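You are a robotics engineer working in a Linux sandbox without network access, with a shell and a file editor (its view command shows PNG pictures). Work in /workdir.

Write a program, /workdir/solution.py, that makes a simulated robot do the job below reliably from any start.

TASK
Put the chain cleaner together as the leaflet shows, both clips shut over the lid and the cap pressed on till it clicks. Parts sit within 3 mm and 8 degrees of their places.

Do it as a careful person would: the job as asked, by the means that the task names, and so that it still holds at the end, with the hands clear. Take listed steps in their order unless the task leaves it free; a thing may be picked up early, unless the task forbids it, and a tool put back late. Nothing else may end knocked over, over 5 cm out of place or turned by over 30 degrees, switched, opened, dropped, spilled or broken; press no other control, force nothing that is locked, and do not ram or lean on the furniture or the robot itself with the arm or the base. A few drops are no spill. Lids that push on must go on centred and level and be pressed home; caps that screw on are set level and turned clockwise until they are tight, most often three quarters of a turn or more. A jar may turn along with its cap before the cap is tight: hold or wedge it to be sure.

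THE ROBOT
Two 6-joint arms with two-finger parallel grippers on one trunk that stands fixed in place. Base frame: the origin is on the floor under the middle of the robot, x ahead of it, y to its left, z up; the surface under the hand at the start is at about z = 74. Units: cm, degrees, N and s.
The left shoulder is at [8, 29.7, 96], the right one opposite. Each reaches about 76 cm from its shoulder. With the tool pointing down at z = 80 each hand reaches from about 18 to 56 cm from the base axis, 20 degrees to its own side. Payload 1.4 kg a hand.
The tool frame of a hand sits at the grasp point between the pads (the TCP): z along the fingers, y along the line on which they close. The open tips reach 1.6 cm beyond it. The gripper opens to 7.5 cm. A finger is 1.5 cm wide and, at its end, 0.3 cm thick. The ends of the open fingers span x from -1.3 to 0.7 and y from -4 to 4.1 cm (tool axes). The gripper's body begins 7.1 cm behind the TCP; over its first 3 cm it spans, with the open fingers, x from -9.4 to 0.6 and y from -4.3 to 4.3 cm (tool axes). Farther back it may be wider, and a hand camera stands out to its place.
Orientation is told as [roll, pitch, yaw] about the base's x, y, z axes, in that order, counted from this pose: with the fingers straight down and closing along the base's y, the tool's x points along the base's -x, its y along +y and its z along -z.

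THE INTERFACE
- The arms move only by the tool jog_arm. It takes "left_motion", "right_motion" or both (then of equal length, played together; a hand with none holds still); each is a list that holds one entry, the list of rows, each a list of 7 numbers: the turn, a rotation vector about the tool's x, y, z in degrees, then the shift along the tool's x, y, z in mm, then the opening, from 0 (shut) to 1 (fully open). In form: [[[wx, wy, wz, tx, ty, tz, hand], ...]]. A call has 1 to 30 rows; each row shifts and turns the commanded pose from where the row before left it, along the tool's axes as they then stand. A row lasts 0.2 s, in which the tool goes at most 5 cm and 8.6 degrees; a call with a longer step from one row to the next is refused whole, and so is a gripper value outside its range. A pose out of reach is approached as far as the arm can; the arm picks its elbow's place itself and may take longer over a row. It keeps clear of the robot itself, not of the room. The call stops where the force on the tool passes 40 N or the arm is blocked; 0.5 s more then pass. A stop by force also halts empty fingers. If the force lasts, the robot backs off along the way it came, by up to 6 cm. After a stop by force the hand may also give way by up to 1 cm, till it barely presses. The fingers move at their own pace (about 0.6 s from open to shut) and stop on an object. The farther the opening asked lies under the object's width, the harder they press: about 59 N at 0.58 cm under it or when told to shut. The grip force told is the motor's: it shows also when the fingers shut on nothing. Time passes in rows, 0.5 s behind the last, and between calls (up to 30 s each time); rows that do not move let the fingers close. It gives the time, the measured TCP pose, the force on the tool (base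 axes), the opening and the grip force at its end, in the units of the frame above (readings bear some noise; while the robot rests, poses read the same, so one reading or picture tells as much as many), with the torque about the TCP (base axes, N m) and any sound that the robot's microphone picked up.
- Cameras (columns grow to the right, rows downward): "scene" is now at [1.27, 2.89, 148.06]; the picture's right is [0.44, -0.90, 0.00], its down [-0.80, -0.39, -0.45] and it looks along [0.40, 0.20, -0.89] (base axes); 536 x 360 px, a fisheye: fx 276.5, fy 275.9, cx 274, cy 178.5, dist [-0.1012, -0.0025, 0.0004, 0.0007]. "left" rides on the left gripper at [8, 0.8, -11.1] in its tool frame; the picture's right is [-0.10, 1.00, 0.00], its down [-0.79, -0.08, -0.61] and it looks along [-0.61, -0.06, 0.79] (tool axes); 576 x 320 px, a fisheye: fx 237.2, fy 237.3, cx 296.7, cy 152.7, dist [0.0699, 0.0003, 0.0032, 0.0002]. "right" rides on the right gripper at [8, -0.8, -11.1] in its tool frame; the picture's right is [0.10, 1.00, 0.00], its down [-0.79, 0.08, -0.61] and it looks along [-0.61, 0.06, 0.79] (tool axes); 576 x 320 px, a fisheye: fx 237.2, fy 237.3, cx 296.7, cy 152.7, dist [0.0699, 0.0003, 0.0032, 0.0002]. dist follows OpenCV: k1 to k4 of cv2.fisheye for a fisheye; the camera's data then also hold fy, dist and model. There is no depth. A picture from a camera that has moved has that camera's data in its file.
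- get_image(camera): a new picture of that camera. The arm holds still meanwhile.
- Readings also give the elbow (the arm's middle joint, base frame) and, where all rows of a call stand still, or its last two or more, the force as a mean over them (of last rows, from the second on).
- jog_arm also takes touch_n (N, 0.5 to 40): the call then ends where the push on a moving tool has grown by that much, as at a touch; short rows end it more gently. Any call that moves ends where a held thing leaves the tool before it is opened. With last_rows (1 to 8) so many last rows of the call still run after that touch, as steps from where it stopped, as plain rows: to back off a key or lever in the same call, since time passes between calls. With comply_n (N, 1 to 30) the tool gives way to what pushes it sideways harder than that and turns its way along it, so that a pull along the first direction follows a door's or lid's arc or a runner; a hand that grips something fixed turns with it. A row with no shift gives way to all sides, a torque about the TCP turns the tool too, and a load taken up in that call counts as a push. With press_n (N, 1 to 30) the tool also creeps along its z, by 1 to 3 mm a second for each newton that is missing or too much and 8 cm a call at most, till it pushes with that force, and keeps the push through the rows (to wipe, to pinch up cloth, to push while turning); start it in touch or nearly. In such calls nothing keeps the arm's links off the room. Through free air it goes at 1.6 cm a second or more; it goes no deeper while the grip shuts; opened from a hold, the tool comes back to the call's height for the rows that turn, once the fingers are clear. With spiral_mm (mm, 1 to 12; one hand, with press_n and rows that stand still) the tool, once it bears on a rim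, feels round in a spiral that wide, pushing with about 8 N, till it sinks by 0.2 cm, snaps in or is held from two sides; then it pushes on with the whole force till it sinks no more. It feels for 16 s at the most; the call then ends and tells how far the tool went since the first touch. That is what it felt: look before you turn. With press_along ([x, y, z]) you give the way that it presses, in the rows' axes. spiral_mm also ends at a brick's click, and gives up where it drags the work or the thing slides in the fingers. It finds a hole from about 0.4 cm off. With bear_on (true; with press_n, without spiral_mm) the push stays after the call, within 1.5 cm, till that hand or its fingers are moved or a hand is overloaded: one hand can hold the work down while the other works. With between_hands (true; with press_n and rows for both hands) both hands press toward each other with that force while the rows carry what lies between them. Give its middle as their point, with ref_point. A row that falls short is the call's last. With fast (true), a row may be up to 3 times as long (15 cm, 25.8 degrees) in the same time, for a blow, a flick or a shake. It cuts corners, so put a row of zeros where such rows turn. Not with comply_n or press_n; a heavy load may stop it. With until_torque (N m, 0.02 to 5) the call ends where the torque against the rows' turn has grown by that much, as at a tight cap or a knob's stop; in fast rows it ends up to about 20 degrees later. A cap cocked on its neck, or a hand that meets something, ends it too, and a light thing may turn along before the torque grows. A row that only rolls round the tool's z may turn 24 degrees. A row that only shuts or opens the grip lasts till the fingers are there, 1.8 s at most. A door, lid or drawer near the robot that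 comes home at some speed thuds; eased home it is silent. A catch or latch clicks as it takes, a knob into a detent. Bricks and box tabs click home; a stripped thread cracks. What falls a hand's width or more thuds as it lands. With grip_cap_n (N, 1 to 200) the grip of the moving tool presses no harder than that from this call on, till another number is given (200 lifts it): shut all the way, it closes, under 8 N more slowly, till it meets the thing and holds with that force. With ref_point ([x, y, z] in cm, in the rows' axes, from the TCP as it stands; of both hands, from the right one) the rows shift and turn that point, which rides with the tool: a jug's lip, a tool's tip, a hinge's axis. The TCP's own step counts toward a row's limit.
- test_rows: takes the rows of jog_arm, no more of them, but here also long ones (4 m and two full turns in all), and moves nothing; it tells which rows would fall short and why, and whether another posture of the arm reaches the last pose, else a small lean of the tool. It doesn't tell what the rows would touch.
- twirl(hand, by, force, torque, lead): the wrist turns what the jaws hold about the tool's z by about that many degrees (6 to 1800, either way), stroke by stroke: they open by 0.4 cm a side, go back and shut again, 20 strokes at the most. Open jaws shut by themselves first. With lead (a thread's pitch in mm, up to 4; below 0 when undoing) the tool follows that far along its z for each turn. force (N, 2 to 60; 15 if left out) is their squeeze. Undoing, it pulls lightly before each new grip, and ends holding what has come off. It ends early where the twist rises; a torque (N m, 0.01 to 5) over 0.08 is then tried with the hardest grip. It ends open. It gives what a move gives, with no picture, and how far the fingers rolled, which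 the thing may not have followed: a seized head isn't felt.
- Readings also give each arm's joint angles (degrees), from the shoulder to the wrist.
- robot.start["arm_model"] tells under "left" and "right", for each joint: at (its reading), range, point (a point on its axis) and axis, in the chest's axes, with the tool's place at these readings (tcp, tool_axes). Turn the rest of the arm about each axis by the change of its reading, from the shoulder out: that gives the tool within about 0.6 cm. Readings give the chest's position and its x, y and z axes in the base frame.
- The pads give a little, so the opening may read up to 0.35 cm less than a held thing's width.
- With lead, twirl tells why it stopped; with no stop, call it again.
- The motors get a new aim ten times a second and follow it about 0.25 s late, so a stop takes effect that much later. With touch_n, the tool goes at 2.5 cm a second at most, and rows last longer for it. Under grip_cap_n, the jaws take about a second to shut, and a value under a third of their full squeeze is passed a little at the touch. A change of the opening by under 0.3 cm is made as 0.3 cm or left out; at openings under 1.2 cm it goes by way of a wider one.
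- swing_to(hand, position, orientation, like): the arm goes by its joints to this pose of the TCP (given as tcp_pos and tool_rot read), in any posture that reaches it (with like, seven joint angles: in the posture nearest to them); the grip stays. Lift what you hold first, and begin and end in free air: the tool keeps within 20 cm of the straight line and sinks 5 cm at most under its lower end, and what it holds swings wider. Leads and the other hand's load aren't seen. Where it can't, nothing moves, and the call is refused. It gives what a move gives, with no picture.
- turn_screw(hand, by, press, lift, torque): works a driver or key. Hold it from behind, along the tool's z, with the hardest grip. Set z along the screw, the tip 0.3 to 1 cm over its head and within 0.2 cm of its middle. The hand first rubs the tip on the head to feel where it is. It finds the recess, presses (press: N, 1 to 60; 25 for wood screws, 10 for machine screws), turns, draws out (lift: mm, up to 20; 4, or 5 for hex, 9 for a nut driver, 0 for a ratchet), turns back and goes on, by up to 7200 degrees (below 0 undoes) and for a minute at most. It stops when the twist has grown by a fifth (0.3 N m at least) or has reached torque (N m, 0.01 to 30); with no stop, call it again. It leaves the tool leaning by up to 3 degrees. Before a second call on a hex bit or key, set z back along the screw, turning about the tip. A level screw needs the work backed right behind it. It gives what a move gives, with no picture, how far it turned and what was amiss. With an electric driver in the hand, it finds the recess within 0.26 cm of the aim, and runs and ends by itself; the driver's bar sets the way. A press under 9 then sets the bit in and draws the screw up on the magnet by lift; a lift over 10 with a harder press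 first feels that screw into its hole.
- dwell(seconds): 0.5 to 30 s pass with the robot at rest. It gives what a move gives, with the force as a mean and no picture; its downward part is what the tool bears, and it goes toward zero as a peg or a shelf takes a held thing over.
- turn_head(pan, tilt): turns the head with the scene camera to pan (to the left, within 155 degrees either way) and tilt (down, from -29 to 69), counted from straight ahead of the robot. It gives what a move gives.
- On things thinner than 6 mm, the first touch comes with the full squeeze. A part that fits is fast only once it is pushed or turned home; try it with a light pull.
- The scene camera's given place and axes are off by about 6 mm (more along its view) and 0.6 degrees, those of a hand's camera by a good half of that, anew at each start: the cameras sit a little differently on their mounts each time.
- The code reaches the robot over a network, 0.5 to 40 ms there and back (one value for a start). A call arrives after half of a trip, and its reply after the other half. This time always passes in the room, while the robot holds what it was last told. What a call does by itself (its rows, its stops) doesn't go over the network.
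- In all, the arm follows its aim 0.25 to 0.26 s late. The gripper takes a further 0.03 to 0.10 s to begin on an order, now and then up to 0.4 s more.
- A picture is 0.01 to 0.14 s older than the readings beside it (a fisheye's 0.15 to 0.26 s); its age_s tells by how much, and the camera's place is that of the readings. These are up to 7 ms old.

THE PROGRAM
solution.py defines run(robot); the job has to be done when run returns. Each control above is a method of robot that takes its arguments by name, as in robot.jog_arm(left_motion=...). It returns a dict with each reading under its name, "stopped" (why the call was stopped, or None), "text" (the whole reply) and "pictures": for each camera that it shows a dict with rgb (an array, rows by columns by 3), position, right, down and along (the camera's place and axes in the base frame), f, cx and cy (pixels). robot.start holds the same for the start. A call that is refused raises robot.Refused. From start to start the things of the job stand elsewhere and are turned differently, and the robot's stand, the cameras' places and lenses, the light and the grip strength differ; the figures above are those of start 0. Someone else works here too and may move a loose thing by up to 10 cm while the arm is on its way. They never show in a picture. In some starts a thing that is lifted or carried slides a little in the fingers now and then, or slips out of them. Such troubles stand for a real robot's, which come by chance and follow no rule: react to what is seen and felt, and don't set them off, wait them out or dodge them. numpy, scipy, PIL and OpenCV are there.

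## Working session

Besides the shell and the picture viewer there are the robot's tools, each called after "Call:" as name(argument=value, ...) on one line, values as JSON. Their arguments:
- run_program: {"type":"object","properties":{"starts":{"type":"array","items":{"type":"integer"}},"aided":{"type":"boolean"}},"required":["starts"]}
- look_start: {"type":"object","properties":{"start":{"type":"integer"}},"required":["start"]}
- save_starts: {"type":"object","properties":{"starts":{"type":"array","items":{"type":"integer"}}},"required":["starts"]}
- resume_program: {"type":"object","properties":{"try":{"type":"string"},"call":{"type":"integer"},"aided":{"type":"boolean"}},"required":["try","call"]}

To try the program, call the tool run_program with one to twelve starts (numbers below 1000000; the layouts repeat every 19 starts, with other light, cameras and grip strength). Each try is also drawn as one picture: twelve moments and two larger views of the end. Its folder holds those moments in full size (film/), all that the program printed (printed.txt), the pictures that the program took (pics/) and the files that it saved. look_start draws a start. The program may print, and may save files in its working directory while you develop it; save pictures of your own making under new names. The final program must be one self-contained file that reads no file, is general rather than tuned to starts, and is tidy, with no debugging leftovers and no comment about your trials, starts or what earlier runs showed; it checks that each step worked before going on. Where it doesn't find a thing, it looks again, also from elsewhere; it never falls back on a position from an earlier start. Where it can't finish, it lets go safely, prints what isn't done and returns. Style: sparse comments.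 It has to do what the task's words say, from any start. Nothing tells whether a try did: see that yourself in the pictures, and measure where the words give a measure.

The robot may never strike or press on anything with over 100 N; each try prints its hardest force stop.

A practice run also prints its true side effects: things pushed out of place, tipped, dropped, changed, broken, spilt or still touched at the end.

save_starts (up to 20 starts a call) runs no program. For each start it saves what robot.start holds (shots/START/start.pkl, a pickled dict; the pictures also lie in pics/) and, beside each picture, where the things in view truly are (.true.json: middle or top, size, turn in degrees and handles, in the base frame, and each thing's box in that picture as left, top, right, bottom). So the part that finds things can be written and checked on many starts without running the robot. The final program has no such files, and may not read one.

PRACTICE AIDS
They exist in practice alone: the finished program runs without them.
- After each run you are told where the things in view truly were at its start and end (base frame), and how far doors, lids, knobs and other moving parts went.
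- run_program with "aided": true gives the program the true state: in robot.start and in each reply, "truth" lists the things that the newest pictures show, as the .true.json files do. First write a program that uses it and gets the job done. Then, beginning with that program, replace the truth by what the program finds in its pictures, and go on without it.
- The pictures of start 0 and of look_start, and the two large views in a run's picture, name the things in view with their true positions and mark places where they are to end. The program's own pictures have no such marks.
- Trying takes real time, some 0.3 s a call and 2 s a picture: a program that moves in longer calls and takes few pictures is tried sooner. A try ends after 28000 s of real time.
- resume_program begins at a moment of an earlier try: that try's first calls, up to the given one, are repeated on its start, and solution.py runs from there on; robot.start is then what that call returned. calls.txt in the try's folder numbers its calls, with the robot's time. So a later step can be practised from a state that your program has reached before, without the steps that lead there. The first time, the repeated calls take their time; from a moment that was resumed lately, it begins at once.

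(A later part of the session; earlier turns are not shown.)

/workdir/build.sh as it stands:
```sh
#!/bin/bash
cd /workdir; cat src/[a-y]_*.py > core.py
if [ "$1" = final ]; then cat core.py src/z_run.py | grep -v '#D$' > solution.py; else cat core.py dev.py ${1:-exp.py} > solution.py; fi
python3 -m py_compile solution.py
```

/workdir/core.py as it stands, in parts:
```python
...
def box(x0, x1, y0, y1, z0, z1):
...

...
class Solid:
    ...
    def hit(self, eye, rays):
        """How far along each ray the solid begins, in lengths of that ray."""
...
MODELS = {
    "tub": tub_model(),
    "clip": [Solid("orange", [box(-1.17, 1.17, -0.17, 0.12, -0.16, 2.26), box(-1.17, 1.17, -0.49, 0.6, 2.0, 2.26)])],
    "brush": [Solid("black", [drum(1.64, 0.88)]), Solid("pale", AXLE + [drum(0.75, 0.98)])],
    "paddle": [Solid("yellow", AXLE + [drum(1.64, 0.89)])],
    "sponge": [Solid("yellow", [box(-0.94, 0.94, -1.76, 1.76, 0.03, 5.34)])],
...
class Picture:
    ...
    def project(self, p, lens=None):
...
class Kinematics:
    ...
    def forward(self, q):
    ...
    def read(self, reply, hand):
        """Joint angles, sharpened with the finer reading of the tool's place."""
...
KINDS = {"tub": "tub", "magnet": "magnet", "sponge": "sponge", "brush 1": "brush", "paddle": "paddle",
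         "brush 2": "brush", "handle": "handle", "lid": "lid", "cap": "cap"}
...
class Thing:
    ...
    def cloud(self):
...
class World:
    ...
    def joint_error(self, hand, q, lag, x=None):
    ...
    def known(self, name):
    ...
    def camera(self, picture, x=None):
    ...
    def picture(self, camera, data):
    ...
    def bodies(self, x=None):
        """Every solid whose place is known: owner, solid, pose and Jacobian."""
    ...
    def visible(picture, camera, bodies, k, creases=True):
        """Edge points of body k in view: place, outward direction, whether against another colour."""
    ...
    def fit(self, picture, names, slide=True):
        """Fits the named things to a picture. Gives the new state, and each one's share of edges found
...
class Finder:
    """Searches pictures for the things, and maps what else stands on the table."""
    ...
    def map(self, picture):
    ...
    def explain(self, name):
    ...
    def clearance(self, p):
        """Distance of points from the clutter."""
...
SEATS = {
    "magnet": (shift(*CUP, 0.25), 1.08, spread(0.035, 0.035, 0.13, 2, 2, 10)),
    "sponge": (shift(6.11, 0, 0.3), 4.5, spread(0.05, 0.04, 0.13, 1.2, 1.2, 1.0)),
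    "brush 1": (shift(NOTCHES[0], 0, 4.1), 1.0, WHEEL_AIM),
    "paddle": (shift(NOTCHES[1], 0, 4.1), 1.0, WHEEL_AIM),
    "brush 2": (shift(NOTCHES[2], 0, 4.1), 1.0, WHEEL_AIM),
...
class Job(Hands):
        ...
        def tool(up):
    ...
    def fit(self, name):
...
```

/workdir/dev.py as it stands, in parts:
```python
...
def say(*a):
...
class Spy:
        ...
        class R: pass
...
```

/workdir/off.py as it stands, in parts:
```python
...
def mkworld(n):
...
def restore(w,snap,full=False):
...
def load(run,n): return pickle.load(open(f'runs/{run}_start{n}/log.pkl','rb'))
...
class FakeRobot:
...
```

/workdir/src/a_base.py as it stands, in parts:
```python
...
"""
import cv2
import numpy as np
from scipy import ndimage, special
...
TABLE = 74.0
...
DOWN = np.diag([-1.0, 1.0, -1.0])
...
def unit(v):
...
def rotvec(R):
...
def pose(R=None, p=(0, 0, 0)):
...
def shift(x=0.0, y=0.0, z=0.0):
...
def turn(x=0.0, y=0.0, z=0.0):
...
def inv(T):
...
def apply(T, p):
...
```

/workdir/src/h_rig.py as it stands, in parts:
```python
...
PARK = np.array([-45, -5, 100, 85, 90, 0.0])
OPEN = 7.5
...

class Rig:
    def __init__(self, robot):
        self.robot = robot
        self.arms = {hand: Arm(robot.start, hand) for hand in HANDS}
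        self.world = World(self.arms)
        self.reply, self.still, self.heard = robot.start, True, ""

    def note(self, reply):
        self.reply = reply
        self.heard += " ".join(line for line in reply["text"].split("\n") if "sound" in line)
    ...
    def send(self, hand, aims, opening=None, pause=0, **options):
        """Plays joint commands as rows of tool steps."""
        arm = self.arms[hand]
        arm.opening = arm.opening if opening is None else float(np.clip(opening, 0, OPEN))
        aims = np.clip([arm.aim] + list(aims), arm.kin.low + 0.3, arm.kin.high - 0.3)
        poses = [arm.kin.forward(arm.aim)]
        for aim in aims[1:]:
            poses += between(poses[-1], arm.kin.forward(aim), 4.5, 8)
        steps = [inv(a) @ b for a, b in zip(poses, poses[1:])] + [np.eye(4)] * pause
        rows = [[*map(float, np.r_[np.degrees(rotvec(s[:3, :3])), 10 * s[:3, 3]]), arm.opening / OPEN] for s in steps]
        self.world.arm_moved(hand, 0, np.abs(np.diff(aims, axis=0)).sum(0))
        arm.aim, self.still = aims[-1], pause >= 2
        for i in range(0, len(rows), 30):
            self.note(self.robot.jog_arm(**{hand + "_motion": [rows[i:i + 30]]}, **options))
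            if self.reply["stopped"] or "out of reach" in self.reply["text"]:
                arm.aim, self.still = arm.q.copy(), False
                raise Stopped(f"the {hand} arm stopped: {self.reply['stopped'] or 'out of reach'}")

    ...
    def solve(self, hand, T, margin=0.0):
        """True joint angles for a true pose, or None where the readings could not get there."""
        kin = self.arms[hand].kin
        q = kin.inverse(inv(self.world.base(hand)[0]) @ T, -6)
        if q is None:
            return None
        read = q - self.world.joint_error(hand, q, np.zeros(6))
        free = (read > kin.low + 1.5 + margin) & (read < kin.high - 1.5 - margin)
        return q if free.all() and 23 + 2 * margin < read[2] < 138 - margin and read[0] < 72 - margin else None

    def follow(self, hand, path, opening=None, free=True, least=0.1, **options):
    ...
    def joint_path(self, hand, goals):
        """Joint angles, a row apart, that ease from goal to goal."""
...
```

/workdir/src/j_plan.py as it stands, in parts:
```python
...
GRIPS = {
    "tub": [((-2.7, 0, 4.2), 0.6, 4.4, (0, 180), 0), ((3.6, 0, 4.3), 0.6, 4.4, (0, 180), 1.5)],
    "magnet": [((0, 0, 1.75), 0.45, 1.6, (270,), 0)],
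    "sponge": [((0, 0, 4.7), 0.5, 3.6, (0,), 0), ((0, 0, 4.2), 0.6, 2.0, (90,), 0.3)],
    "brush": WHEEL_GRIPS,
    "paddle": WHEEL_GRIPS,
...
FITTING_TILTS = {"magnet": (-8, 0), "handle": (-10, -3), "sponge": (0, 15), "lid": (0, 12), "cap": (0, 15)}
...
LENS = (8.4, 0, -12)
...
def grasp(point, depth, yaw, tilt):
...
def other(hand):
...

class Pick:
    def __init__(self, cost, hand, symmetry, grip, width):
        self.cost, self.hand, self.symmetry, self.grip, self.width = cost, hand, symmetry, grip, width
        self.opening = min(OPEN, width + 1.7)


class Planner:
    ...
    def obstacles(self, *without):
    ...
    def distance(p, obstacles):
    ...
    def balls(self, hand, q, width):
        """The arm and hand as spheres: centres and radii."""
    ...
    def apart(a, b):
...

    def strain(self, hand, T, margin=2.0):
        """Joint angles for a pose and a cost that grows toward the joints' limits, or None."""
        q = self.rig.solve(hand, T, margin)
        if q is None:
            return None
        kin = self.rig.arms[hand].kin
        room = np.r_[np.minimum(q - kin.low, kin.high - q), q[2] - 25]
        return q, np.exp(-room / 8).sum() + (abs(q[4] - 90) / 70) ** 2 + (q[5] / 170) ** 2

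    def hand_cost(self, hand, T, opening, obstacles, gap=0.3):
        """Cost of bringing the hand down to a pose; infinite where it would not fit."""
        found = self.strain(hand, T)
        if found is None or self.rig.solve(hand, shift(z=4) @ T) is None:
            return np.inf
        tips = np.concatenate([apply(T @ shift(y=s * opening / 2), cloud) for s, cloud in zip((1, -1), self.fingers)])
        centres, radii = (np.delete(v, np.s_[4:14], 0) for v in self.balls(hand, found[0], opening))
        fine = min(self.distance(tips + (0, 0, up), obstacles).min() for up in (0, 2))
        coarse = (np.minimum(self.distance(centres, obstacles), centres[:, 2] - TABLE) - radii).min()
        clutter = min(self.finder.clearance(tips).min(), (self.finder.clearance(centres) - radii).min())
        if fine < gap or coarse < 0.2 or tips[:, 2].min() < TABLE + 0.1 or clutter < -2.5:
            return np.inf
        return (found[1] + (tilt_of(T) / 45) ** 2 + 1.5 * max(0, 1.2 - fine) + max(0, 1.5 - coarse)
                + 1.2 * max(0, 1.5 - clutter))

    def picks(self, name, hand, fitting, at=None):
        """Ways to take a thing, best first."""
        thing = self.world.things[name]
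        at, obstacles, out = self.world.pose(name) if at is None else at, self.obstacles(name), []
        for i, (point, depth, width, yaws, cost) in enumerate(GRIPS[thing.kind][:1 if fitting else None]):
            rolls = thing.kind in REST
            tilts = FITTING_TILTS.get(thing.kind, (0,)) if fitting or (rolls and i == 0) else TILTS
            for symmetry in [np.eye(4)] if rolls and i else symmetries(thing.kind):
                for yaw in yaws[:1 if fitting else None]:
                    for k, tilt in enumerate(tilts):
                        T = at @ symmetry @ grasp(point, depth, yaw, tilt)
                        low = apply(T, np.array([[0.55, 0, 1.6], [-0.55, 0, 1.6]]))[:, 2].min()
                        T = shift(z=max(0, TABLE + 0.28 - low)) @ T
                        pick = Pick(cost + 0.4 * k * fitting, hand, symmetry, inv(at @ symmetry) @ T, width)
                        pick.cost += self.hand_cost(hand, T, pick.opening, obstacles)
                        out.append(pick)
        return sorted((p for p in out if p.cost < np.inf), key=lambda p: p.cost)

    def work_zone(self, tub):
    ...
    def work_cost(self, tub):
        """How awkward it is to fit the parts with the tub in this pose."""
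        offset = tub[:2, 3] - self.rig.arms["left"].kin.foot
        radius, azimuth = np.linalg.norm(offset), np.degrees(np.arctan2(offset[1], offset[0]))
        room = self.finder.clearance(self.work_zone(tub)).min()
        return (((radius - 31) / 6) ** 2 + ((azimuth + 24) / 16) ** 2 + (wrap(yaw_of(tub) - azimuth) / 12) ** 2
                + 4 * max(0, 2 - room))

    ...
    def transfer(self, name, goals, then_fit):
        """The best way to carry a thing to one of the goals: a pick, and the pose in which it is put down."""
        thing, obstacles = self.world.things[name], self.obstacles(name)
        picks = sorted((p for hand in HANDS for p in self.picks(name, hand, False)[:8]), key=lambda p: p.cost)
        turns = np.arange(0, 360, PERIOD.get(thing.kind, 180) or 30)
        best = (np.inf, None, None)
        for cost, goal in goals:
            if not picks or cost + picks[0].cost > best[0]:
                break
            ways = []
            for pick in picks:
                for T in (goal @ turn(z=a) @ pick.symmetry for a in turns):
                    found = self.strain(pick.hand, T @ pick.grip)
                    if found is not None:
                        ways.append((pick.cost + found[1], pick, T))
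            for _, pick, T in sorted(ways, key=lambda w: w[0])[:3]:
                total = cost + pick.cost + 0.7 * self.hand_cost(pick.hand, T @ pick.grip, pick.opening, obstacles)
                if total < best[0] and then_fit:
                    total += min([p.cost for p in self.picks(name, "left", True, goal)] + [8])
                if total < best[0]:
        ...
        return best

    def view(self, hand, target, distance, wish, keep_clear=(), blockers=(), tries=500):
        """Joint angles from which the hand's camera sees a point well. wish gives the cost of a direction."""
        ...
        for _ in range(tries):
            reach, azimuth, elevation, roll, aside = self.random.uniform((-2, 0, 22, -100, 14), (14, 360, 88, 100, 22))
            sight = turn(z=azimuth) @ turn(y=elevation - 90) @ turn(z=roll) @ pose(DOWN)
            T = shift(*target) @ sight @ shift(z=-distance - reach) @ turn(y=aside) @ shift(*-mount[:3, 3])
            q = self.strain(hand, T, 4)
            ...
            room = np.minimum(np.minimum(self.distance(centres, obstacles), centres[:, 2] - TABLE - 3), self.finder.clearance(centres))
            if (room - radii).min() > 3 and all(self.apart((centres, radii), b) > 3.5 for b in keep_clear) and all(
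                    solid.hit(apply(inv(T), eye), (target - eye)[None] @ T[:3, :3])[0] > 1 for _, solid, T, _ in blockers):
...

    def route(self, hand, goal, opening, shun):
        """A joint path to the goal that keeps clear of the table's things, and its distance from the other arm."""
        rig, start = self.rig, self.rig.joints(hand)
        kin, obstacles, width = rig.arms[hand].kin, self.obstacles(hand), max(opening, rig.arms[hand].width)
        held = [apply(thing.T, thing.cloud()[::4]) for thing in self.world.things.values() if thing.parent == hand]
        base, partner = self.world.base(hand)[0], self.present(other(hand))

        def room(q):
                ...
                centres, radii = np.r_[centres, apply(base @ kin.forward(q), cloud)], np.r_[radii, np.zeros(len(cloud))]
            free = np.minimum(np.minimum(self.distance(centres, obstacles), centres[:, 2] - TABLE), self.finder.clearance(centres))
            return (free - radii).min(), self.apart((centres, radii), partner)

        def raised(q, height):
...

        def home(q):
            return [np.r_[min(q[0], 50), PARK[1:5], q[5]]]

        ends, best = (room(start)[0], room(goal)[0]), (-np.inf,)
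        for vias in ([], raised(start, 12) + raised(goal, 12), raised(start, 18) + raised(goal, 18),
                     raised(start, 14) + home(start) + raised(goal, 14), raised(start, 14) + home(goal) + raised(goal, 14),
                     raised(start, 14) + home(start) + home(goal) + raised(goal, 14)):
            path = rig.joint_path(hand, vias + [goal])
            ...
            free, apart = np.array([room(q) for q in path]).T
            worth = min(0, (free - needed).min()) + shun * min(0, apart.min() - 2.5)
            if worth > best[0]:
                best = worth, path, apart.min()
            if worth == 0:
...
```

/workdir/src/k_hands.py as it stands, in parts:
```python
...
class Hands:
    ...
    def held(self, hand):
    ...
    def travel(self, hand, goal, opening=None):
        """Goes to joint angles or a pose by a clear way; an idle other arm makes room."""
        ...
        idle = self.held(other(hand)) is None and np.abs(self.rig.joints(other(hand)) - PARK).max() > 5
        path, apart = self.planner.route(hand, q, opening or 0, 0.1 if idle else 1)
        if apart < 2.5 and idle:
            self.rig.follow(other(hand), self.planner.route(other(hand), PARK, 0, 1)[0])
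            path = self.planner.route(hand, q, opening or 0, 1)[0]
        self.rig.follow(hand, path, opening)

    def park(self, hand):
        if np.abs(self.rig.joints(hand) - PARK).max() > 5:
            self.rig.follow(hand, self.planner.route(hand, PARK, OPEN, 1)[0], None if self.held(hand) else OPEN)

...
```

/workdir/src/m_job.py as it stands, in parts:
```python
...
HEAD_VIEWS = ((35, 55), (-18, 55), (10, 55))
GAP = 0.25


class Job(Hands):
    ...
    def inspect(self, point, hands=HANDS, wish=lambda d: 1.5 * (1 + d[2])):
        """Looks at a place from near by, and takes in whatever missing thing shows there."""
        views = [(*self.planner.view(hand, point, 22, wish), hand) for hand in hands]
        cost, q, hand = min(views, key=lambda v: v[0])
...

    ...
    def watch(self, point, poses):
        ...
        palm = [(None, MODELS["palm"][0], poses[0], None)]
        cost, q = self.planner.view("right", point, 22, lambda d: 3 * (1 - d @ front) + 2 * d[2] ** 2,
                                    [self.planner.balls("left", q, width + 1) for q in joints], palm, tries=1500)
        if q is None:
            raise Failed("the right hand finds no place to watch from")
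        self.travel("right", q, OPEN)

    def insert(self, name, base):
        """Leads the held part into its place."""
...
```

```bash
cd /workdir && python3 - <<'EOF'
def sub(p,*pairs):
    p='/workdir/src/'+p; s=open(p).read()
    for a,b in zip(pairs[::2],pairs[1::2]):
        assert s.count(a)==1,(p,a,s.count(a)); s=s.replace(a,b)
    open(p,'w').write(s)
import inspect
open('/workdir/ed.py','w').write('''def sub(p,*pairs):
    p='/workdir/src/'+p if '/' not in p else p; s=open(p).read()
    for a,b in zip(pairs[::2],pairs[1::2]):
        assert s.count(a)==1,(p,a,s.count(a)); s=s.replace(a,b)
    open(p,'w').write(s)
''')
sub('h_rig.py','''class Rig:
''','''def rows_through(poses, opening):
    steps = [inv(a) @ b for a, b in zip(poses, poses[1:])]
    return [[*map(float, np.r_[np.degrees(rotvec(s[:3, :3])), 10 * s[:3, 3]]), opening / OPEN] for s in steps]


class Rig:
''','''        steps = [inv(a) @ b for a, b in zip(poses, poses[1:])] + [np.eye(4)] * pause
        rows = [[*map(float, np.r_[np.degrees(rotvec(s[:3, :3])), 10 * s[:3, 3]]), arm.opening / OPEN] for s in steps]
''','''        rows = rows_through(poses + poses[-1:] * pause, arm.opening)
''','''read[2] < 138 - margin and read[0] < 72 - margin else None
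''','''read[2] < 168 - margin and read[0] < 80 - margin else None

    def allows(self, hand, path, opening):
        """Asks whether the arm stays clear of the robot's own body along a path."""
        arm = self.arms[hand]
        path = [path[i] for i in np.unique(np.linspace(0, len(path) - 1, 29).round().astype(int))]
        aims = [arm.aim] + [q - self.world.joint_error(hand, q, np.zeros(6)) + (0.5, 0, 1.5, 0, 0, 0) for q in path]
        try:
            reply = self.robot.test_rows(**{hand + "_motion": [rows_through([arm.kin.forward(q) for q in aims], opening)]})
        except self.robot.Refused:
            return False
        return "fall short" not in reply["text"]
''')
sub('j_plan.py','''    def strain(self''','''    def near_body(self, hand, q):
        centres, radii = self.balls(hand, q, OPEN)
        return q[2] > 142 or q[0] > 70 or (centres[:14, 0] - radii[:14]).min() < 17

    def strain(self''',
'''        room = np.r_[np.minimum(q - kin.low, kin.high - q), q[2] - 25]
''','''        room = np.r_[np.minimum(q - kin.low, kin.high - q), q[2] - 25, 150 - q[2], 75 - q[0]].clip(0)
''',
'''    def hand_cost(self, hand, T, opening, obstacles, gap=0.3):
        """Cost of bringing the hand down to a pose; infinite where it would not fit."""
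        found = self.strain(hand, T)
        if found is None or self.rig.solve(hand, shift(z=4) @ T) is None:
            return np.inf
''','''    def hand_cost(self, hand, T, opening, obstacles, near_body=np.inf):
        """Cost of bringing the hand down to a pose; infinite where it would not fit."""
        found = self.strain(hand, T)
        if found is None or self.rig.solve(hand, shift(z=4) @ T) is None:
            return np.inf
''','if fine < gap or','if fine < 0.3 or',
'''                + 1.2 * max(0, 1.5 - clutter))
''','''                + 1.2 * max(0, 1.5 - clutter) + (near_body if self.near_body(hand, found[0]) else 0))

    def permitted(self, hand, T, opening):
        ends = [self.rig.solve(hand, shift(z=up) @ T, -2) for up in (4, -0.3)]
        if ends[0] is None or ends[1] is None:
            return False
        return not any(self.near_body(hand, q) for q in ends) or self.rig.allows(hand, self.rig.joint_path(hand, [home(ends[0])] + ends), opening)
''',
'''    def picks(self, name, hand, fitting, at=None):''','''    def picks(self, name, hand, fitting, count=1, at=None):''',
'''self.hand_cost(hand, T, pick.opening, obstacles)
                        out.append(pick)
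        return sorted((p for p in out if p.cost < np.inf), key=lambda p: p.cost)
''','''self.hand_cost(hand, T, pick.opening, obstacles, np.inf if fitting else 1.5)
                        out.append(pick)
        out = sorted((p for p in out if p.cost < np.inf), key=lambda p: p.cost)[:40]
        return list(islice((p for p in out if self.permitted(hand, at @ p.symmetry @ p.grip, p.opening)), count))
''',
'self.picks(name, hand, False)[:8]','self.picks(name, hand, False, 8)','self.picks(name, "left", True, goal)','self.picks(name, "left", True, at=goal)',
'''                + 4 * max(0, 2 - room))''','''                + 4 * max(0, 2 - room) + 3 * max(0, 32.5 - tub[0, 3]))''',
'''class Pick:''','''def home(q):
    return np.r_[min(q[0], 50), PARK[1:5], q[5]]


class Pick:''',
'''        def home(q):
            return [np.r_[min(q[0], 50), PARK[1:5], q[5]]]

''','',
'''raised(start, 14) + home(start) + raised(goal, 14), raised(start, 14) + home(goal) + raised(goal, 14),
                     raised(start, 14) + home(start) + home(goal) + raised(goal, 14)):''',
'''raised(start, 14) + [home(start)] + raised(goal, 14), raised(start, 14) + [home(goal)] + raised(goal, 14),
                     raised(start, 14) + [home(start), home(goal)] + raised(goal, 14), [home(start), home(goal)]):''',
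'''            if worth > best[0]:
                best = worth, path''','''            if worth > best[0] and any(self.near_body(hand, q) for q in path) and not rig.allows(hand, path, width):
                worth -= 50
            if worth > best[0]:
                best = worth, path''',
'''            reach, azimuth, elevation, roll, aside = self.random.uniform((-2, 0, 22, -100, 14), (14, 360, 88, 100, 22))
''','''            reach, azimuth, elevation, roll, above, aside = self.random.uniform((-2, 0, 18, -100, 12, -wide), (14, 360, 88, 100, 22, wide))
''','turn(y=aside) @ shift(*-mount','turn(x=aside) @ turn(y=above) @ shift(*-mount','blockers=(), tries=500','blockers=(), tries=500, wide=0',
'''            if (room - radii).min() > 3 and all(''','''            if (room - radii).min() > 3 and not self.near_body(hand, q) and all(''')
sub('a_base.py','import cv2\n','from itertools import islice\n\nimport cv2\n')
EOF
cat > t25.py <<'EOF'
from off import *
L=load('015',0)
r=Rig(FakeRobot(0)); w=r.world; f=Finder(w); pl=Planner(r,f)
for e in [e for e in L if e[0]=='pic' and e[1]=='scene'][:3]:
    restore(w,e[3],True); f.map(w.picture('scene',e[2]))
last=[e for e in L if e[0]=='pic'][-1]; restore(w,last[6],True)
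for k in KINDS: f.explain(k)
for name in SEATS:
    if name=='cap': continue
    kind=KINDS[name]; pt,depth,width,yaws,_=GRIPS[kind][0]; g=grasp(pt,depth,yaws[0],FITTING_TILTS.get(kind,(0,))[0]); place,entry,_=SEATS[name]
    seat=w.pose('tub')@place; tool=lambda up: shift(z=up)@seat@g
    poses=[tool(entry),tool(0),tool(entry+3)]
    joints=[r.solve('left',T) for T in poses]; print(name,joints[0],pl.near_body('left',joints[1]))
    keep=[pl.balls('left',q,width+1) for q in joints]; target=apply(shift(z=entry)@seat,np.array([0,4.3*(name=='handle'),0])); R=w.pose('tub')[:3,:3]
    mount=w.mounts['right']; obstacles=pl.obstacles(); out=[]; own=unit(target-apply(poses[0],np.array(LENS)))
    for _ in range(12000):
        reach, azimuth, elevation, roll, above,aside = pl.random.uniform((-5, 0, 15, -100, 10,-40), (8, 360, 70, 100, 24,40))
        sight = turn(z=azimuth) @ turn(y=elevation - 90) @ turn(z=roll) @ pose(DOWN)
        T = shift(*target) @ sight @ shift(z=-22 - reach) @ turn(x=aside)@turn(y=above) @ shift(*-mount[:3, 3])
        q=pl.strain('right',T,4)
        if q is None: continue
        c,ra=pl.balls('right',q[0],OPEN); eye=apply(T,mount[:3,3])
        room = np.minimum(np.minimum(pl.distance(c, obstacles), c[:, 2] - TABLE - 3), f.clearance(c))
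        d=R.T@sight[:3,2]
        out.append([np.degrees(np.arctan2(d[0],d[1])),elevation,22+reach,roll,above,aside,(room-ra).min(),min(pl.apart((c,ra),b) for b in keep),min(9,MODELS['palm'][0].hit(apply(inv(poses[0]),eye),(target-eye)[None]@poses[0][:3,:3])[0]),pl.near_body('right',q[0]),np.degrees(np.arccos(own@sight[:3,2])),q[1]])
    out=np.array(out); ok=out[(out[:,6]>2.5)&(out[:,7]>2.5)&(out[:,8]>1)&(out[:,9]==0)]; np.set_printoptions(precision=1); print(len(out),len(ok)); print(ok[np.argsort(ok[:,2]/6+ok[:,11]+ok[:,1]/30)][:5])
EOF
export OMP_NUM_THREADS=1 OPENBLAS_NUM_THREADS=1; ./build.sh; time python3 t25.py
```

```text
magnet [ 44.441  35.793 106.682  39.566  96.655 -73.695] False
3136 4
[[-75.5  15.5  24.8 -10.3  13.8  39.6   2.8   5.4   9.    0.   81.    0.6]
 [-69.5  24.   28.5 -25.   10.8  38.9   3.8   7.1   9.    0.   75.1   0.4]
 [-14.5  32.8  30.  -56.9  12.5  37.6   3.8   2.5   9.    0.   78.8   0. ]
 [-85.8  20.   29.6  15.6  22.3  35.2   3.7   3.1   9.    0.   73.1   1.1]]
sponge [28.3 34.4 90.6 55.  89.   0.1] False
2849 94
[[ -4.6  19.7  24.4  12.9  11.8 -25.9   3.8   3.3   9.    0.   74.1   0.4]
 [  6.1  15.9  24.5  12.5  15.1  23.9   3.8   2.5   9.    0.   73.1   0.6]
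 [ -6.5  17.1  26.9 -17.6  17.9  13.7   3.8   3.2   9.    0.   77.4   0.2]
 [ -7.1  21.4  26.2   1.1  15.3  13.    3.8   3.3   9.    0.   73.6   0.1]
 [ -7.1  23.1  25.4  25.4  14.3  17.3   3.8   2.8   9.    0.   72.2   0.4]]
brush 1 [ 28.5  16.7 125.6  37.8  89.    0.2] False
2196 18
[[-14.6  20.1  27.  -50.5  12.7  18.8   3.8   3.5   9.    0.   79.7   0.2]
 [-20.9  27.4  27.2 -63.6  14.7  29.1   3.3   3.1   9.    0.   76.2   0.1]
 [-12.5  22.8  28.2 -51.4  21.5  26.1   3.    3.7   9.    0.   76.4   0.1]
 [-27.   20.   29.2 -15.3  18.   20.    3.8   3.2   9.    0.   85.3   0.1]
 [-22.7  17.   28.6 -21.2  19.2   0.8   3.8   4.7   9.    0.   86.1   0.4]]
paddle [ 28.4  23.8 115.3  41.   89.    0.2] False
2439 41
[[-40.3  19.1  27.3 -44.9  17.9  38.4   2.5   2.9   9.    0.   91.3   0.1]
 [-14.2  22.9  27.4  -3.5  18.2  15.6   3.8   3.4   9.    0.   77.2   0.1]
 [ -0.4  29.1  26.3 -54.9  11.7  16.4   3.8   2.7   9.    0.   65.3   0.2]
 [-14.2  19.   27.6  11.9  23.    7.5   3.8   3.4   9.    0.   80.5   0.3]
 [ -4.1  32.1  26.4 -65.7  12.7  31.6   3.8   3.9   9.    0.   64.6   0.1]]
brush 2 [ 28.4  30.9 104.1  45.1  89.    0.2] False
2725 80
[[-10.6  16.8  22.9  12.8  14.  -20.5   3.8   2.7   9.    0.   80.7   0.4]
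 [-10.8  15.8  25.7  12.9  21.6  23.1   3.8   3.8   9.    0.   81.7   0.3]
 [ -4.6  15.9  25.   17.6  22.7  24.7   3.8   3.2   9.    0.   78.5   0.5]
 [ -6.5  22.   25.6  -0.4  11.5  17.    3.8   3.    9.    0.   74.3   0.2]
 [  7.1  16.2  24.9  -6.7  13.4  32.3   3.8   3.2   9.    0.   72.5   0.6]]
handle [ 58.2  24.5 126.   34.1  97.7 -59.7] True
2514 28
[[-92.7  17.2  23.3 -10.   17.2  35.2   2.5   3.1   9.    0.   72.6   0.9]
 [-39.3  27.3  26.6 -26.8  11.6  35.3   3.5   3.8   9.    0.   66.3   0.1]
 [-86.4  15.7  24.2  -4.2  12.6  30.    2.5   4.5   9.    0.   74.7   0.9]
 [-65.9  21.5  26.7 -24.4  10.   37.4   3.    7.8   9.    0.   70.4   0.3]
 [-68.2  19.5  25.6 -18.7  14.4  19.3   2.8   4.6   9.    0.   72.2   0.6]]
lid [ 28.4  22.7 116.2  41.2  89.    0.2] False
2472 43
[[-21.6  15.4  27.9 -32.   15.6  14.7   3.8   3.5   9.    0.   88.5   0.3]
 [ -6.9  17.3  26.9 -12.9  23.3 -17.3   3.8   2.5   9.    0.   79.3   0.4]
 [-50.6  29.9  25.8 -50.4  15.1  39.9   3.8   2.5   9.    0.   87.3   0.3]
 [-25.1  18.2  28.2 -16.   15.3   8.5   3.8   4.4   9.    0.   87.8   0.3]
 [-11.   16.9  26.  -49.2  20.5 -11.5   3.8   3.1   9.    0.   81.8   0.7]]
real	0m36.840s
user	0m36.201s
sys	0m0.138s
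```

```bash
cd /workdir && python3 - <<'EOF'
from ed import sub
s=open('src/j_plan.py').read(); a=s.index('    def view('); b=s.index('    def route(')
s=s[:a]+'''    def room(self, centres, radii, obstacles):
        free = np.minimum(self.distance(centres, obstacles), self.finder.clearance(centres))
        return (np.minimum(free, centres[:, 2] - TABLE) - radii).min()

    def view(self, hand, target, wish, opening=OPEN, keep_clear=(), blockers=(), aside=0):
        """Joint angles from which the hand's camera sees a point well. wish gives the cost of a direction."""
        mount, obstacles, now = self.world.mounts[hand], self.obstacles(), self.rig.joints(hand)
        low, high = np.array([(19, -360, 17, -100, 12, -aside), (36, 720, 88, 100, 22, aside)])

        def judge(choice):
            distance, azimuth, elevation, roll, above, beside = choice
            sight = turn(z=azimuth) @ turn(y=elevation - 90) @ turn(z=roll) @ pose(DOWN)
            eye = shift(*target) @ sight @ shift(z=-distance)
            found = self.strain(hand, eye @ turn(x=beside) @ turn(y=above) @ shift(*-mount[:3, 3]), 4)
            if found is None:
                return np.inf, None, choice
            (q, cost), eye = found, eye[:3, 3]
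            balls = self.balls(hand, q, opening)
            fault = max(0, 3.3 - self.room(*balls, obstacles)) + 3 * self.near_body(hand, q)
            fault += max([0] + [2.6 - self.apart(balls, b) for b in keep_clear])
            fault += sum(3 * (solid.hit(apply(inv(T), eye), (target - eye)[None] @ T[:3, :3])[0] < 1) for _, solid, T, _ in blockers)
            cost += distance / 6 + wish(sight[:3, 2]) + np.abs(q - now).sum() / 400 + (beside / 60) ** 2
            return cost + 4 * fault, q if fault < 0.6 else None, choice

        found = [judge(self.random.uniform(low, high)) for _ in range(500)]
        for size in (1, 1, 0.6, 0.6, 0.3, 0.3) if keep_clear else (0.6,):
            found = sorted(found, key=lambda t: t[0])[:10]
            found += [judge(np.clip(self.random.normal(choice, size * np.array([3, 20, 8, 20, 3, 12])), low, high))
                      for _, _, choice in found for _ in range(12)]
        say("      view", min(found, key=lambda t: t[0])) if keep_clear else 0  #D
        return min([t[:2] for t in found if t[1] is not None] + [(np.inf, None)], key=lambda t: t[0])

'''+s[b:]
open('src/j_plan.py','w').write(s)
sub('j_plan.py','''            free = np.minimum(np.minimum(self.distance(centres, obstacles), centres[:, 2] - TABLE), self.finder.clearance(centres))
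            return (free - radii).min(), self.apart''','''            return self.room(centres, radii, obstacles), self.apart''',
'''        kin, obstacles, width = rig.arms[hand].kin, self.obstacles(hand), max(opening, rig.arms[hand].width)
''','''        kin, obstacles, width = rig.arms[hand].kin, self.obstacles(hand), rig.arms[hand].width if opening is None else opening
''','shun * min(0, apart.min() - 2.5)','shun * min(0, apart.min() - 1.8)')
sub('k_hands.py','route(hand, q, opening or 0, 0.1 if idle else 1)','route(hand, q, opening, 0.1 if idle else 1)','apart < 2.5 and idle','apart < 1.8 and idle',
'route(other(hand), PARK, 0, 1)','route(other(hand), PARK, None, 1)','route(hand, q, opening or 0, 1)','route(hand, q, opening, 1)','route(hand, PARK, OPEN, 1)[0], None if self.held(hand) else OPEN)','route(hand, PARK, None, 1)[0])')
sub('m_job.py','self.planner.view(hand, point, 22, wish)','self.planner.view(hand, point, wish)',
'''        cost, q = self.planner.view("right", point, 22, lambda d: 3 * (1 - d @ front) + 2 * d[2] ** 2,
                                    [self.planner.balls("left", q, width + 1) for q in joints], palm, tries=1500)
''','''        own = unit(point - apply(poses[0], np.array(LENS)))
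        cost, q = self.planner.view("right", point, lambda d: 4 * (d @ own) ** 2 + (1 - d @ front), SLIM,
                                    [self.planner.balls("left", q, width + 1) for q in joints], palm, aside=38)
''','''        self.travel("right", q, OPEN)

    def insert''','''        self.travel("right", q, SLIM)

    def insert''','GAP = 0.25\n','GAP = 0.25\nSLIM = 1.5\n')
EOF
./build.sh
```

```text
(no output)
```

Call:
run_program(starts=[0], aided=true)

```text
start 0: the program ran to its end; ended at 433 s after 223 calls; force stops 0; side effects: none; picture: runs/017_start0/film.png
truly, at the start (base frame, cm): blue cleaner tub middle [35.6, 14.5, 76.4], turned 1.0 degrees; round magnet middle [36.9, -6.6, 75.1], turned 162.0 degrees; yellow sponge middle [43.8, 22.3, 76.7], turned 58.0 degrees; brush wheel middle [55.5, 6.9, 75.6], turned 132.0 degrees; paddle wheel middle [41.3, 5.8, 75.6], turned -117.0 degrees; brush wheel middle [50.1, 13.8, 75.6], turned -174.0 degrees; clear cleaner lid middle [47.4, -9.5, 75.8], turned -118.0 degrees; black handle middle [34.4, 28.0, 75.1], turned 6.0 degrees; orange filler cap middle [35.3, 8.2, 74.6], turned -102.0 degrees; back orange clip middle [36.4, 19.6, 77.6], turned to 80.0 degrees (shut 0.0, open 80.0); front orange clip middle [36.5, 11.6, 77.6], turned to 80.0 degrees (shut 0.0, open 80.0); twenty-one tooth sprocket middle [23.9, -24.6, 77.7], turned -107.0 degrees; sixteen tooth sprocket middle [35.1, -24.4, 77.7], turned -119.0 degrees; thirteen tooth sprocket middle [44.5, -25.2, 77.7], turned -112.0 degrees; scrap tray middle [47.2, 40.8, 75.1], turned -90.0 degrees; fifteen tooth sprocket middle [34.1, -34.4, 77.7], turned -83.0 degrees
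truly, at the end (base frame, cm): blue cleaner tub middle [31.9, 15.8, 76.4], turned -31.0 degrees; round magnet middle [35.5, 11.1, 75.5], turned 14.0 degrees; yellow sponge middle [43.8, 22.3, 76.7], turned 58.0 degrees; brush wheel middle [55.5, 6.9, 75.6], turned 132.0 degrees; paddle wheel middle [41.3, 5.8, 75.6], turned -117.0 degrees; brush wheel middle [50.1, 13.8, 75.6], turned -174.0 degrees; clear cleaner lid middle [47.4, -9.5, 75.8], turned -118.0 degrees; black handle middle [32.3, 51.3, 75.1], turned 150.0 degrees; front orange clip middle [31.1, 12.9, 77.5], turned to 84.4 degrees (shut 0.0, open 80.0); back orange clip middle [35.3, 19.8, 77.6], turned to 80.2 degrees (shut 0.0, open 80.0); seventeen tooth sprocket middle [23.3, -46.2, 77.7], turned -68.0 degrees; nineteen tooth sprocket middle [23.5, -36.0, 77.7], turned -104.0 degrees; blue spacer middle [22.3, -55.7, 77.1], turned -90.0 degrees; fourteen tooth sprocket middle [33.5, -44.6, 77.7], turned -74.0 degrees; blue spacer middle [28.7, -55.7, 77.1], turned -90.0 degrees; sixteen tooth sprocket middle [35.1, -24.4, 77.7], turned -119.0 degrees
truly, parts that move: back orange clip turns from 0 (shut) to 80 (open) degrees: 80 at the start, 80 to 80.2 on the way, 80.2 at the end; front orange clip turns from 0 (shut) to 80 (open) degrees: 80 at the start, 80 to 84.6 on the way, 84.4 at the end
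```

```bash
cd /workdir && grep -v identify runs/017_start0/log.txt | cut -c1-170
```

```text
STEP prepare () 0
  <checkpoint 0 >
      [2] l
      [4] r
   [14] test_rows None every row is in reach
      [16] l
   [17] test_rows None every row is in reach
   [28] test_rows None every row is in reach
      [30] r tub 0.85 sponge 0.91 paddle 0.59 brush 2 0.83 handle 0.86 lid 0.97 cap 0.96 err [-0.9 -6.  -0. ] -0.8
STEP fit ('magnet',) 0
  <checkpoint 30 >
  move cap left 0.1 [41.5 31. ] -15
   [31] test_rows None every row is in reach
   [32] test_rows None left hand would fall short: row 23, 24, 25, 26, 27, 28, 29 (row 23: the arm would meet the other arm; short by 1.0 cm and 3.0 degrees; another post
   [33] test_rows None left hand would fall short: row 21, 22, 23, 24, 25, 26, 27, 28, 29 (row 21: the arm would meet the other arm; short by 0.8 cm and 2.0 degrees; anot
   [34] test_rows None left hand would fall short: row 23, 24, 25, 26, 27, 28, 29 (row 23: the arm would meet the other arm; short by 0.8 cm and 2.0 degrees; another post
   [35] test_rows None left hand would fall short: row 26, 27, 28, 29 (row 26: the arm would meet the other arm; short by 1.7 cm and 0.0 degrees; another posture of the a
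   [36] test_rows None left hand would fall short: row 26, 27, 28, 29 (row 26: the arm would meet the other arm; short by 0.5 cm and 0.0 degrees; another posture of the a
   [37] test_rows None every row is in reach
      route left -0.2 43 -0.3
   [38] test_rows None every row is in reach
   [40] test_rows None every row is in reach
   [41] test_rows None every row is in reach
      [44] l cap 0.88 tub 0.78 paddle 0.56 err [-4.3 -5.5  0.5] 0.0
      [46] l cap 0.87 tub 0.74 paddle 0.47 err [-4.1 -5.6  0.5] 0.0
      [48] l cap 0.90 tub 0.78 paddle 0.40 err [-3.7 -5.8  0.5] 0.0
    took cap width 2.02 16.5
      [50] l cap 0.27 err [-3.2 -5.9 -0.5] 0.0
      [52] l cap 0.88 err [-3.4 -7.4 -0.1] 0.0
      [54] l cap 0.93 err [-3.5 -2.9 -2.8] 0.0
      [59] l cap 0.94 tub 0.70 sponge 0.89 handle 0.44 err [-4.8 -4.4  0.5] 0.0
   [60] test_rows None every row is in reach
   [61] test_rows None right hand would fall short: row 28, 29 (row 28: the arm would meet the robot's body; short by 0.8 cm and 0.0 degrees; no clear posture reaches the
   [62] test_rows None right hand would fall short: row 27, 28, 29 (row 27: the arm would meet the robot's body; short by 0.7 cm and 1.0 degrees; no clear posture reaches
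   [63] test_rows None right hand would fall short: row 25, 26, 27, 28, 29 (row 25: the arm would meet the robot's body; short by 0.7 cm and 1.0 degrees; no clear posture
   [64] test_rows None right hand would fall short: row 24, 25, 26, 27, 28, 29 (row 24: the arm would meet the robot's body; short by 1.2 cm and 2.0 degrees; another post
  move tub left 0.0 [32.5 15.9] -28
      [66] l tub 0.76 paddle 0.68 err [-4.5 -5.3 -0. ] -0.1
      [68] l tub 0.76 paddle 0.63 err [-4.5 -5.3 -0. ] -0.1
      [70] l tub 0.83 paddle 0.62 err [-4.5 -5.3 -0. ] -0.1
    took tub width 4.37 17.5
      [72] l tub 0.85 err [-4.4 -4.8  0. ] -0.1
      [74] l tub 0.93 err [-5.1 -5.   0.3] -0.0
      [76] l tub 0.91 err [-4.9 -4.1 -0.3] -0.1
      [81] l tub 0.71 handle 0.71 err [-4.4 -5.2 -0. ] -0.3
  move handle left 0.5 [31.5 51. ] 150
      [83] l handle 0.69 tub 0.62 sponge 0.92 cap 0.94 err [-5.  -5.1  0.5] -0.2
      [85] l handle 0.56 tub 0.63 sponge 0.93 cap 0.96 err [-5.  -4.7  0.5] -0.1
      [87] l handle 0.40 tub 0.65 sponge 0.91 cap 0.93 err [-5.2 -4.6  0.5] -0.1
    took handle width 2.12 28.3
      [89] l handle 0.50 err [-5.5 -4.4  0.6] -0.0
      [91] l handle 0.53 err [-5.2 -5.3  0.8] -0.3
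      [94] l handle 0.83 err [-5.1 -3.1  2.7] 0.1
      [99] l handle 0.89 err [-7.  -2.6  0.5] 0.4
      [102] l magnet 0.50 tub 0.85 lid 0.98 err [-4.2 -4.5  0. ] 0.0
      [104] l magnet 0.60 tub 0.78 lid 0.97 err [-4.4 -4.3 -0. ] 0.0
      [106] l magnet 0.49 tub 0.78 lid 0.97 err [-3.8 -4.   0. ] 0.0
    took magnet width 1.5 17.8
      [112] l magnet 0.42 err [-4.5 -4.7 -0.4] 0.0
      [114] l magnet 0.53 err [-4.9 -4.2 -0.5] 0.0
  <checkpoint 114 insert>
      [117] l magnet 0.50 tub 0.58 rel.err [-0.2  0.3  0.6] 0.2 true [-0.7 -1.5 38.5] y40 t1
      view (np.float64(5.31335270231423), array([26.1, 39.6, 99.8, 15.5, 53.9,  9.3]), array([ 25. , 444. ,  26.1, -57.8,  12. ,  17.3]))
   [118] test_rows None every row is in reach
      [120] l magnet 0.46 tub 0.57 rel.err [-0.2  0.6  0.8] 0.2 true [-0.7 -1.5 38.5] y40 t1
      [121] r magnet 0.56 tub 0.86 rel.err [-0.4  0.2  0.5] 0.5 true [-0.7 -1.5 38.5] y40 t1
      [123] l magnet 0.00 tub 0.53 rel.err [-0.2 -0.4  0. ] 0.6 true [-0.3 -0.2 18.5] y40 t1
  FAILED the magnet has slipped
  <checkpoint 123 failed>
    LOST magnet
STEP fit ('magnet',) 1
  <checkpoint 126 >
      route left -0.3 15 -1.4
   [127] test_rows None every row is in reach
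      [130] l tub 0.70 sponge 0.95 brush 1 0.90 paddle 0.72 brush 2 0.55 lid 0.89 err [-5.1 -3.3 -0.1] -0.8
   [131] test_rows None every row is in reach
   [142] test_rows None every row is in reach
   [143] test_rows None every row is in reach
      [145] r tub 0.93 sponge 0.88 brush 1 0.87 paddle 0.87 lid 0.82 cap 0.80 err [-4.9 -3.4 -0.1] -0.7
      [147] r lid 0.73 err [-5.5 -4.2  0.6] 0.2
   [148] test_rows None every row is in reach
   [149] test_rows None every row is in reach
   [150] test_rows None every row is in reach
      [153] l sponge 0.74 brush 1 0.74 err [-4.7 -4.4  0. ] -1.3
      [155] r brush 1 0.87 paddle 0.85 brush 2 0.88 lid 0.89 err [-4.6 -3.7  0.4] -0.6
      [157] r tub 0.76 sponge 0.75 paddle 0.68 lid 0.94 cap 0.89 err [-4.6 -3.  -0.1] -0.6
      [159] r lid 0.98 err [-4.6 -3.6  0.6] 0.3
      [162] r brush 2 0.83 lid 0.77 err [-5.3 -3.8  0.5] 1.3
   [163] test_rows None every row is in reach
   [164] test_rows None every row is in reach
   [165] test_rows None every row is in reach
   [168] test_rows None every row is in reach
   [179] test_rows None every row is in reach
      [181] r tub 0.91 sponge 0.79 paddle 0.85 lid 0.92 cap 0.83 err [-4.6 -2.8 -0.1] -0.6
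      [183] r brush 1 0.86 paddle 0.69 brush 2 0.87 lid 0.96 err [-4.  -3.   0.4] -0.5
   [184] test_rows None every row is in reach
      [186] l
   [187] test_rows None every row is in reach
      [190] r lid 0.96 err [-4.5 -3.2  0.6] 0.3
      [193] r brush 2 0.80 lid 0.95 err [-5.3 -3.8  0.5] 1.0
      [195] r lid 0.82 err [-4.6 -3.3  0.6] 0.3
      [197] r sponge 0.93 brush 1 0.83 paddle 0.74 brush 2 0.86 lid 0.98 err [-4.3 -3.7  0. ] -1.2
      [199] l tub 0.84 sponge 0.92 brush 1 0.76 paddle 0.62 brush 2 0.66 lid 0.86 cap 0.96 err [-4.2 -2.6 -0.1] -0.7
      [201] r tub 0.89 sponge 0.82 handle 0.76 lid 0.82 cap 0.71 err [-4.4 -2.6 -0.1] -0.7
      [203] r lid 0.62 err [-4.8 -3.3  0.6] 0.3
      [205] l tub 0.75 sponge 0.94 brush 1 0.89 paddle 0.60 lid 0.84 err [-4.5 -2.7 -0.1] -0.7
      [207] l tub 0.93 sponge 0.95 brush 1 0.83 paddle 0.48 brush 2 0.78 lid 0.91 cap 0.86 err [-4.6 -2.6 -0.1] -0.7
      [209] l
      [211] r lid 0.83 err [-4.9 -3.2  0.6] 0.3
      [213] r tub 0.79 paddle 0.71 lid 0.98 err [-4.6 -2.6 -0.1] -0.7
   [214] test_rows None every row is in reach
      route left -0.1 47 1.2
   [215] test_rows None every row is in reach
   [216] test_rows None every row is in reach
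   [217] test_rows None every row is in reach
   [218] test_rows None every row is in reach
      [223] l tub 0.73 brush 1 0.88 paddle 0.76 brush 2 0.83 lid 0.90 err [-4.5 -2.5 -0.1] -0.7
  FAILED the magnet was not found
  <checkpoint 223 failed>
Traceback (most recent call last):
  File "solution.py", line 1750, in run
    job.attempt(job.fit,name,tries=2)
    ~~~~~~~~~~~^^^^^^^^^^^^^^^^^^^^^^
  File "solution.py", line 1658, in attempt
    return step(*arguments)
  File "solution.py", line 1641, in fit
    self.fetch(name)
    ~~~~~~~~~~^^^^^^
  File "solution.py", line 1562, in fetch
    self.need(name)
    ~~~~~~~~~^^^^^^
  File "solution.py", line 1533, in need
    raise Failed(f"the {name} was not found")
<run_path>.Failed: the magnet was not found
```

```bash
cd /workdir && cat > show.py <<'EOF'
from off import *
# show.py run start names scale calls...
run,n,names,sc=sys.argv[1],int(sys.argv[2]),sys.argv[3].split(','),float(sys.argv[4]); want=list(map(int,sys.argv[5:])); w=mkworld(n); ims=[]
names=[x.replace('_',' ') for x in names]; raw='raw' in names
for e in load(run,n):
    if e[0]=='pic' and e[5] in want:
        restore(w,e[6] if len(e)>6 else e[3],True); pic=w.picture(e[1],e[2]); cam=w.camera(pic)[0]; B=w.bodies()
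        im=cv2.resize((255*(e[2]['rgb'][...,::-1]/255.)**0.7).astype(np.uint8),None,fx=sc,fy=sc,interpolation=cv2.INTER_CUBIC)
        for k,b in enumerate(B):
            if b[0] in names and b[1].colour and not raw:
                p,o,ol=w.visible(pic,cam,B,k)
                for u,l in zip((pic.project(apply(inv(cam)@b[2],p))+.5)*sc-.5,ol): cv2.circle(im,(int(round(u[0])),int(round(u[1]))),1 if sc>3 else 0,(0,255,0) if l else (0,200,255),-1)
        pad=int(([x[1:] for x in names if x[0]=='+']+[22])[0])
        if w.known(names[0]):
            U=pic.project(apply(inv(cam)@w.pose(names[0]),w.things[names[0]].cloud() if names[0] in w.things else box(-1,1,-2,2,0,1.6)))
            a=(np.maximum(U.min(0)-pad,0)*sc).astype(int); b=((U.max(0)+pad)*sc).astype(int); im=im[a[1]:b[1],a[0]:b[0]]
        if im.size==0: continue
        if e[1]!='scene': im=cv2.rotate(im,cv2.ROTATE_180)
        im=np.ascontiguousarray(im); cv2.putText(im,str(e[5]),(2,12),0,.45,(0,0,255),1); ims.append(im)
H=max(i.shape[0] for i in ims); rows=[[]]
for i in ims:
    if sum(j.shape[1] for j in rows[-1])+i.shape[1]>1400 and rows[-1]: rows.append([])
    rows[-1].append(i)
rows=[np.hstack([np.pad(i,((0,max(j.shape[0] for j in r)-i.shape[0]+2),(0,2),(0,0))) for i in r]) for r in rows]; W=max(r.shape[1] for r in rows)
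cv2.imwrite('tmp/s.png',np.vstack([np.pad(r,((0,0),(0,W-r.shape[1]),(0,0))) for r in rows]))
EOF
python3 show.py 017 0 magnet,tub 4 106 112 114 120 121 123 && echo ok
```

```text
ok
```

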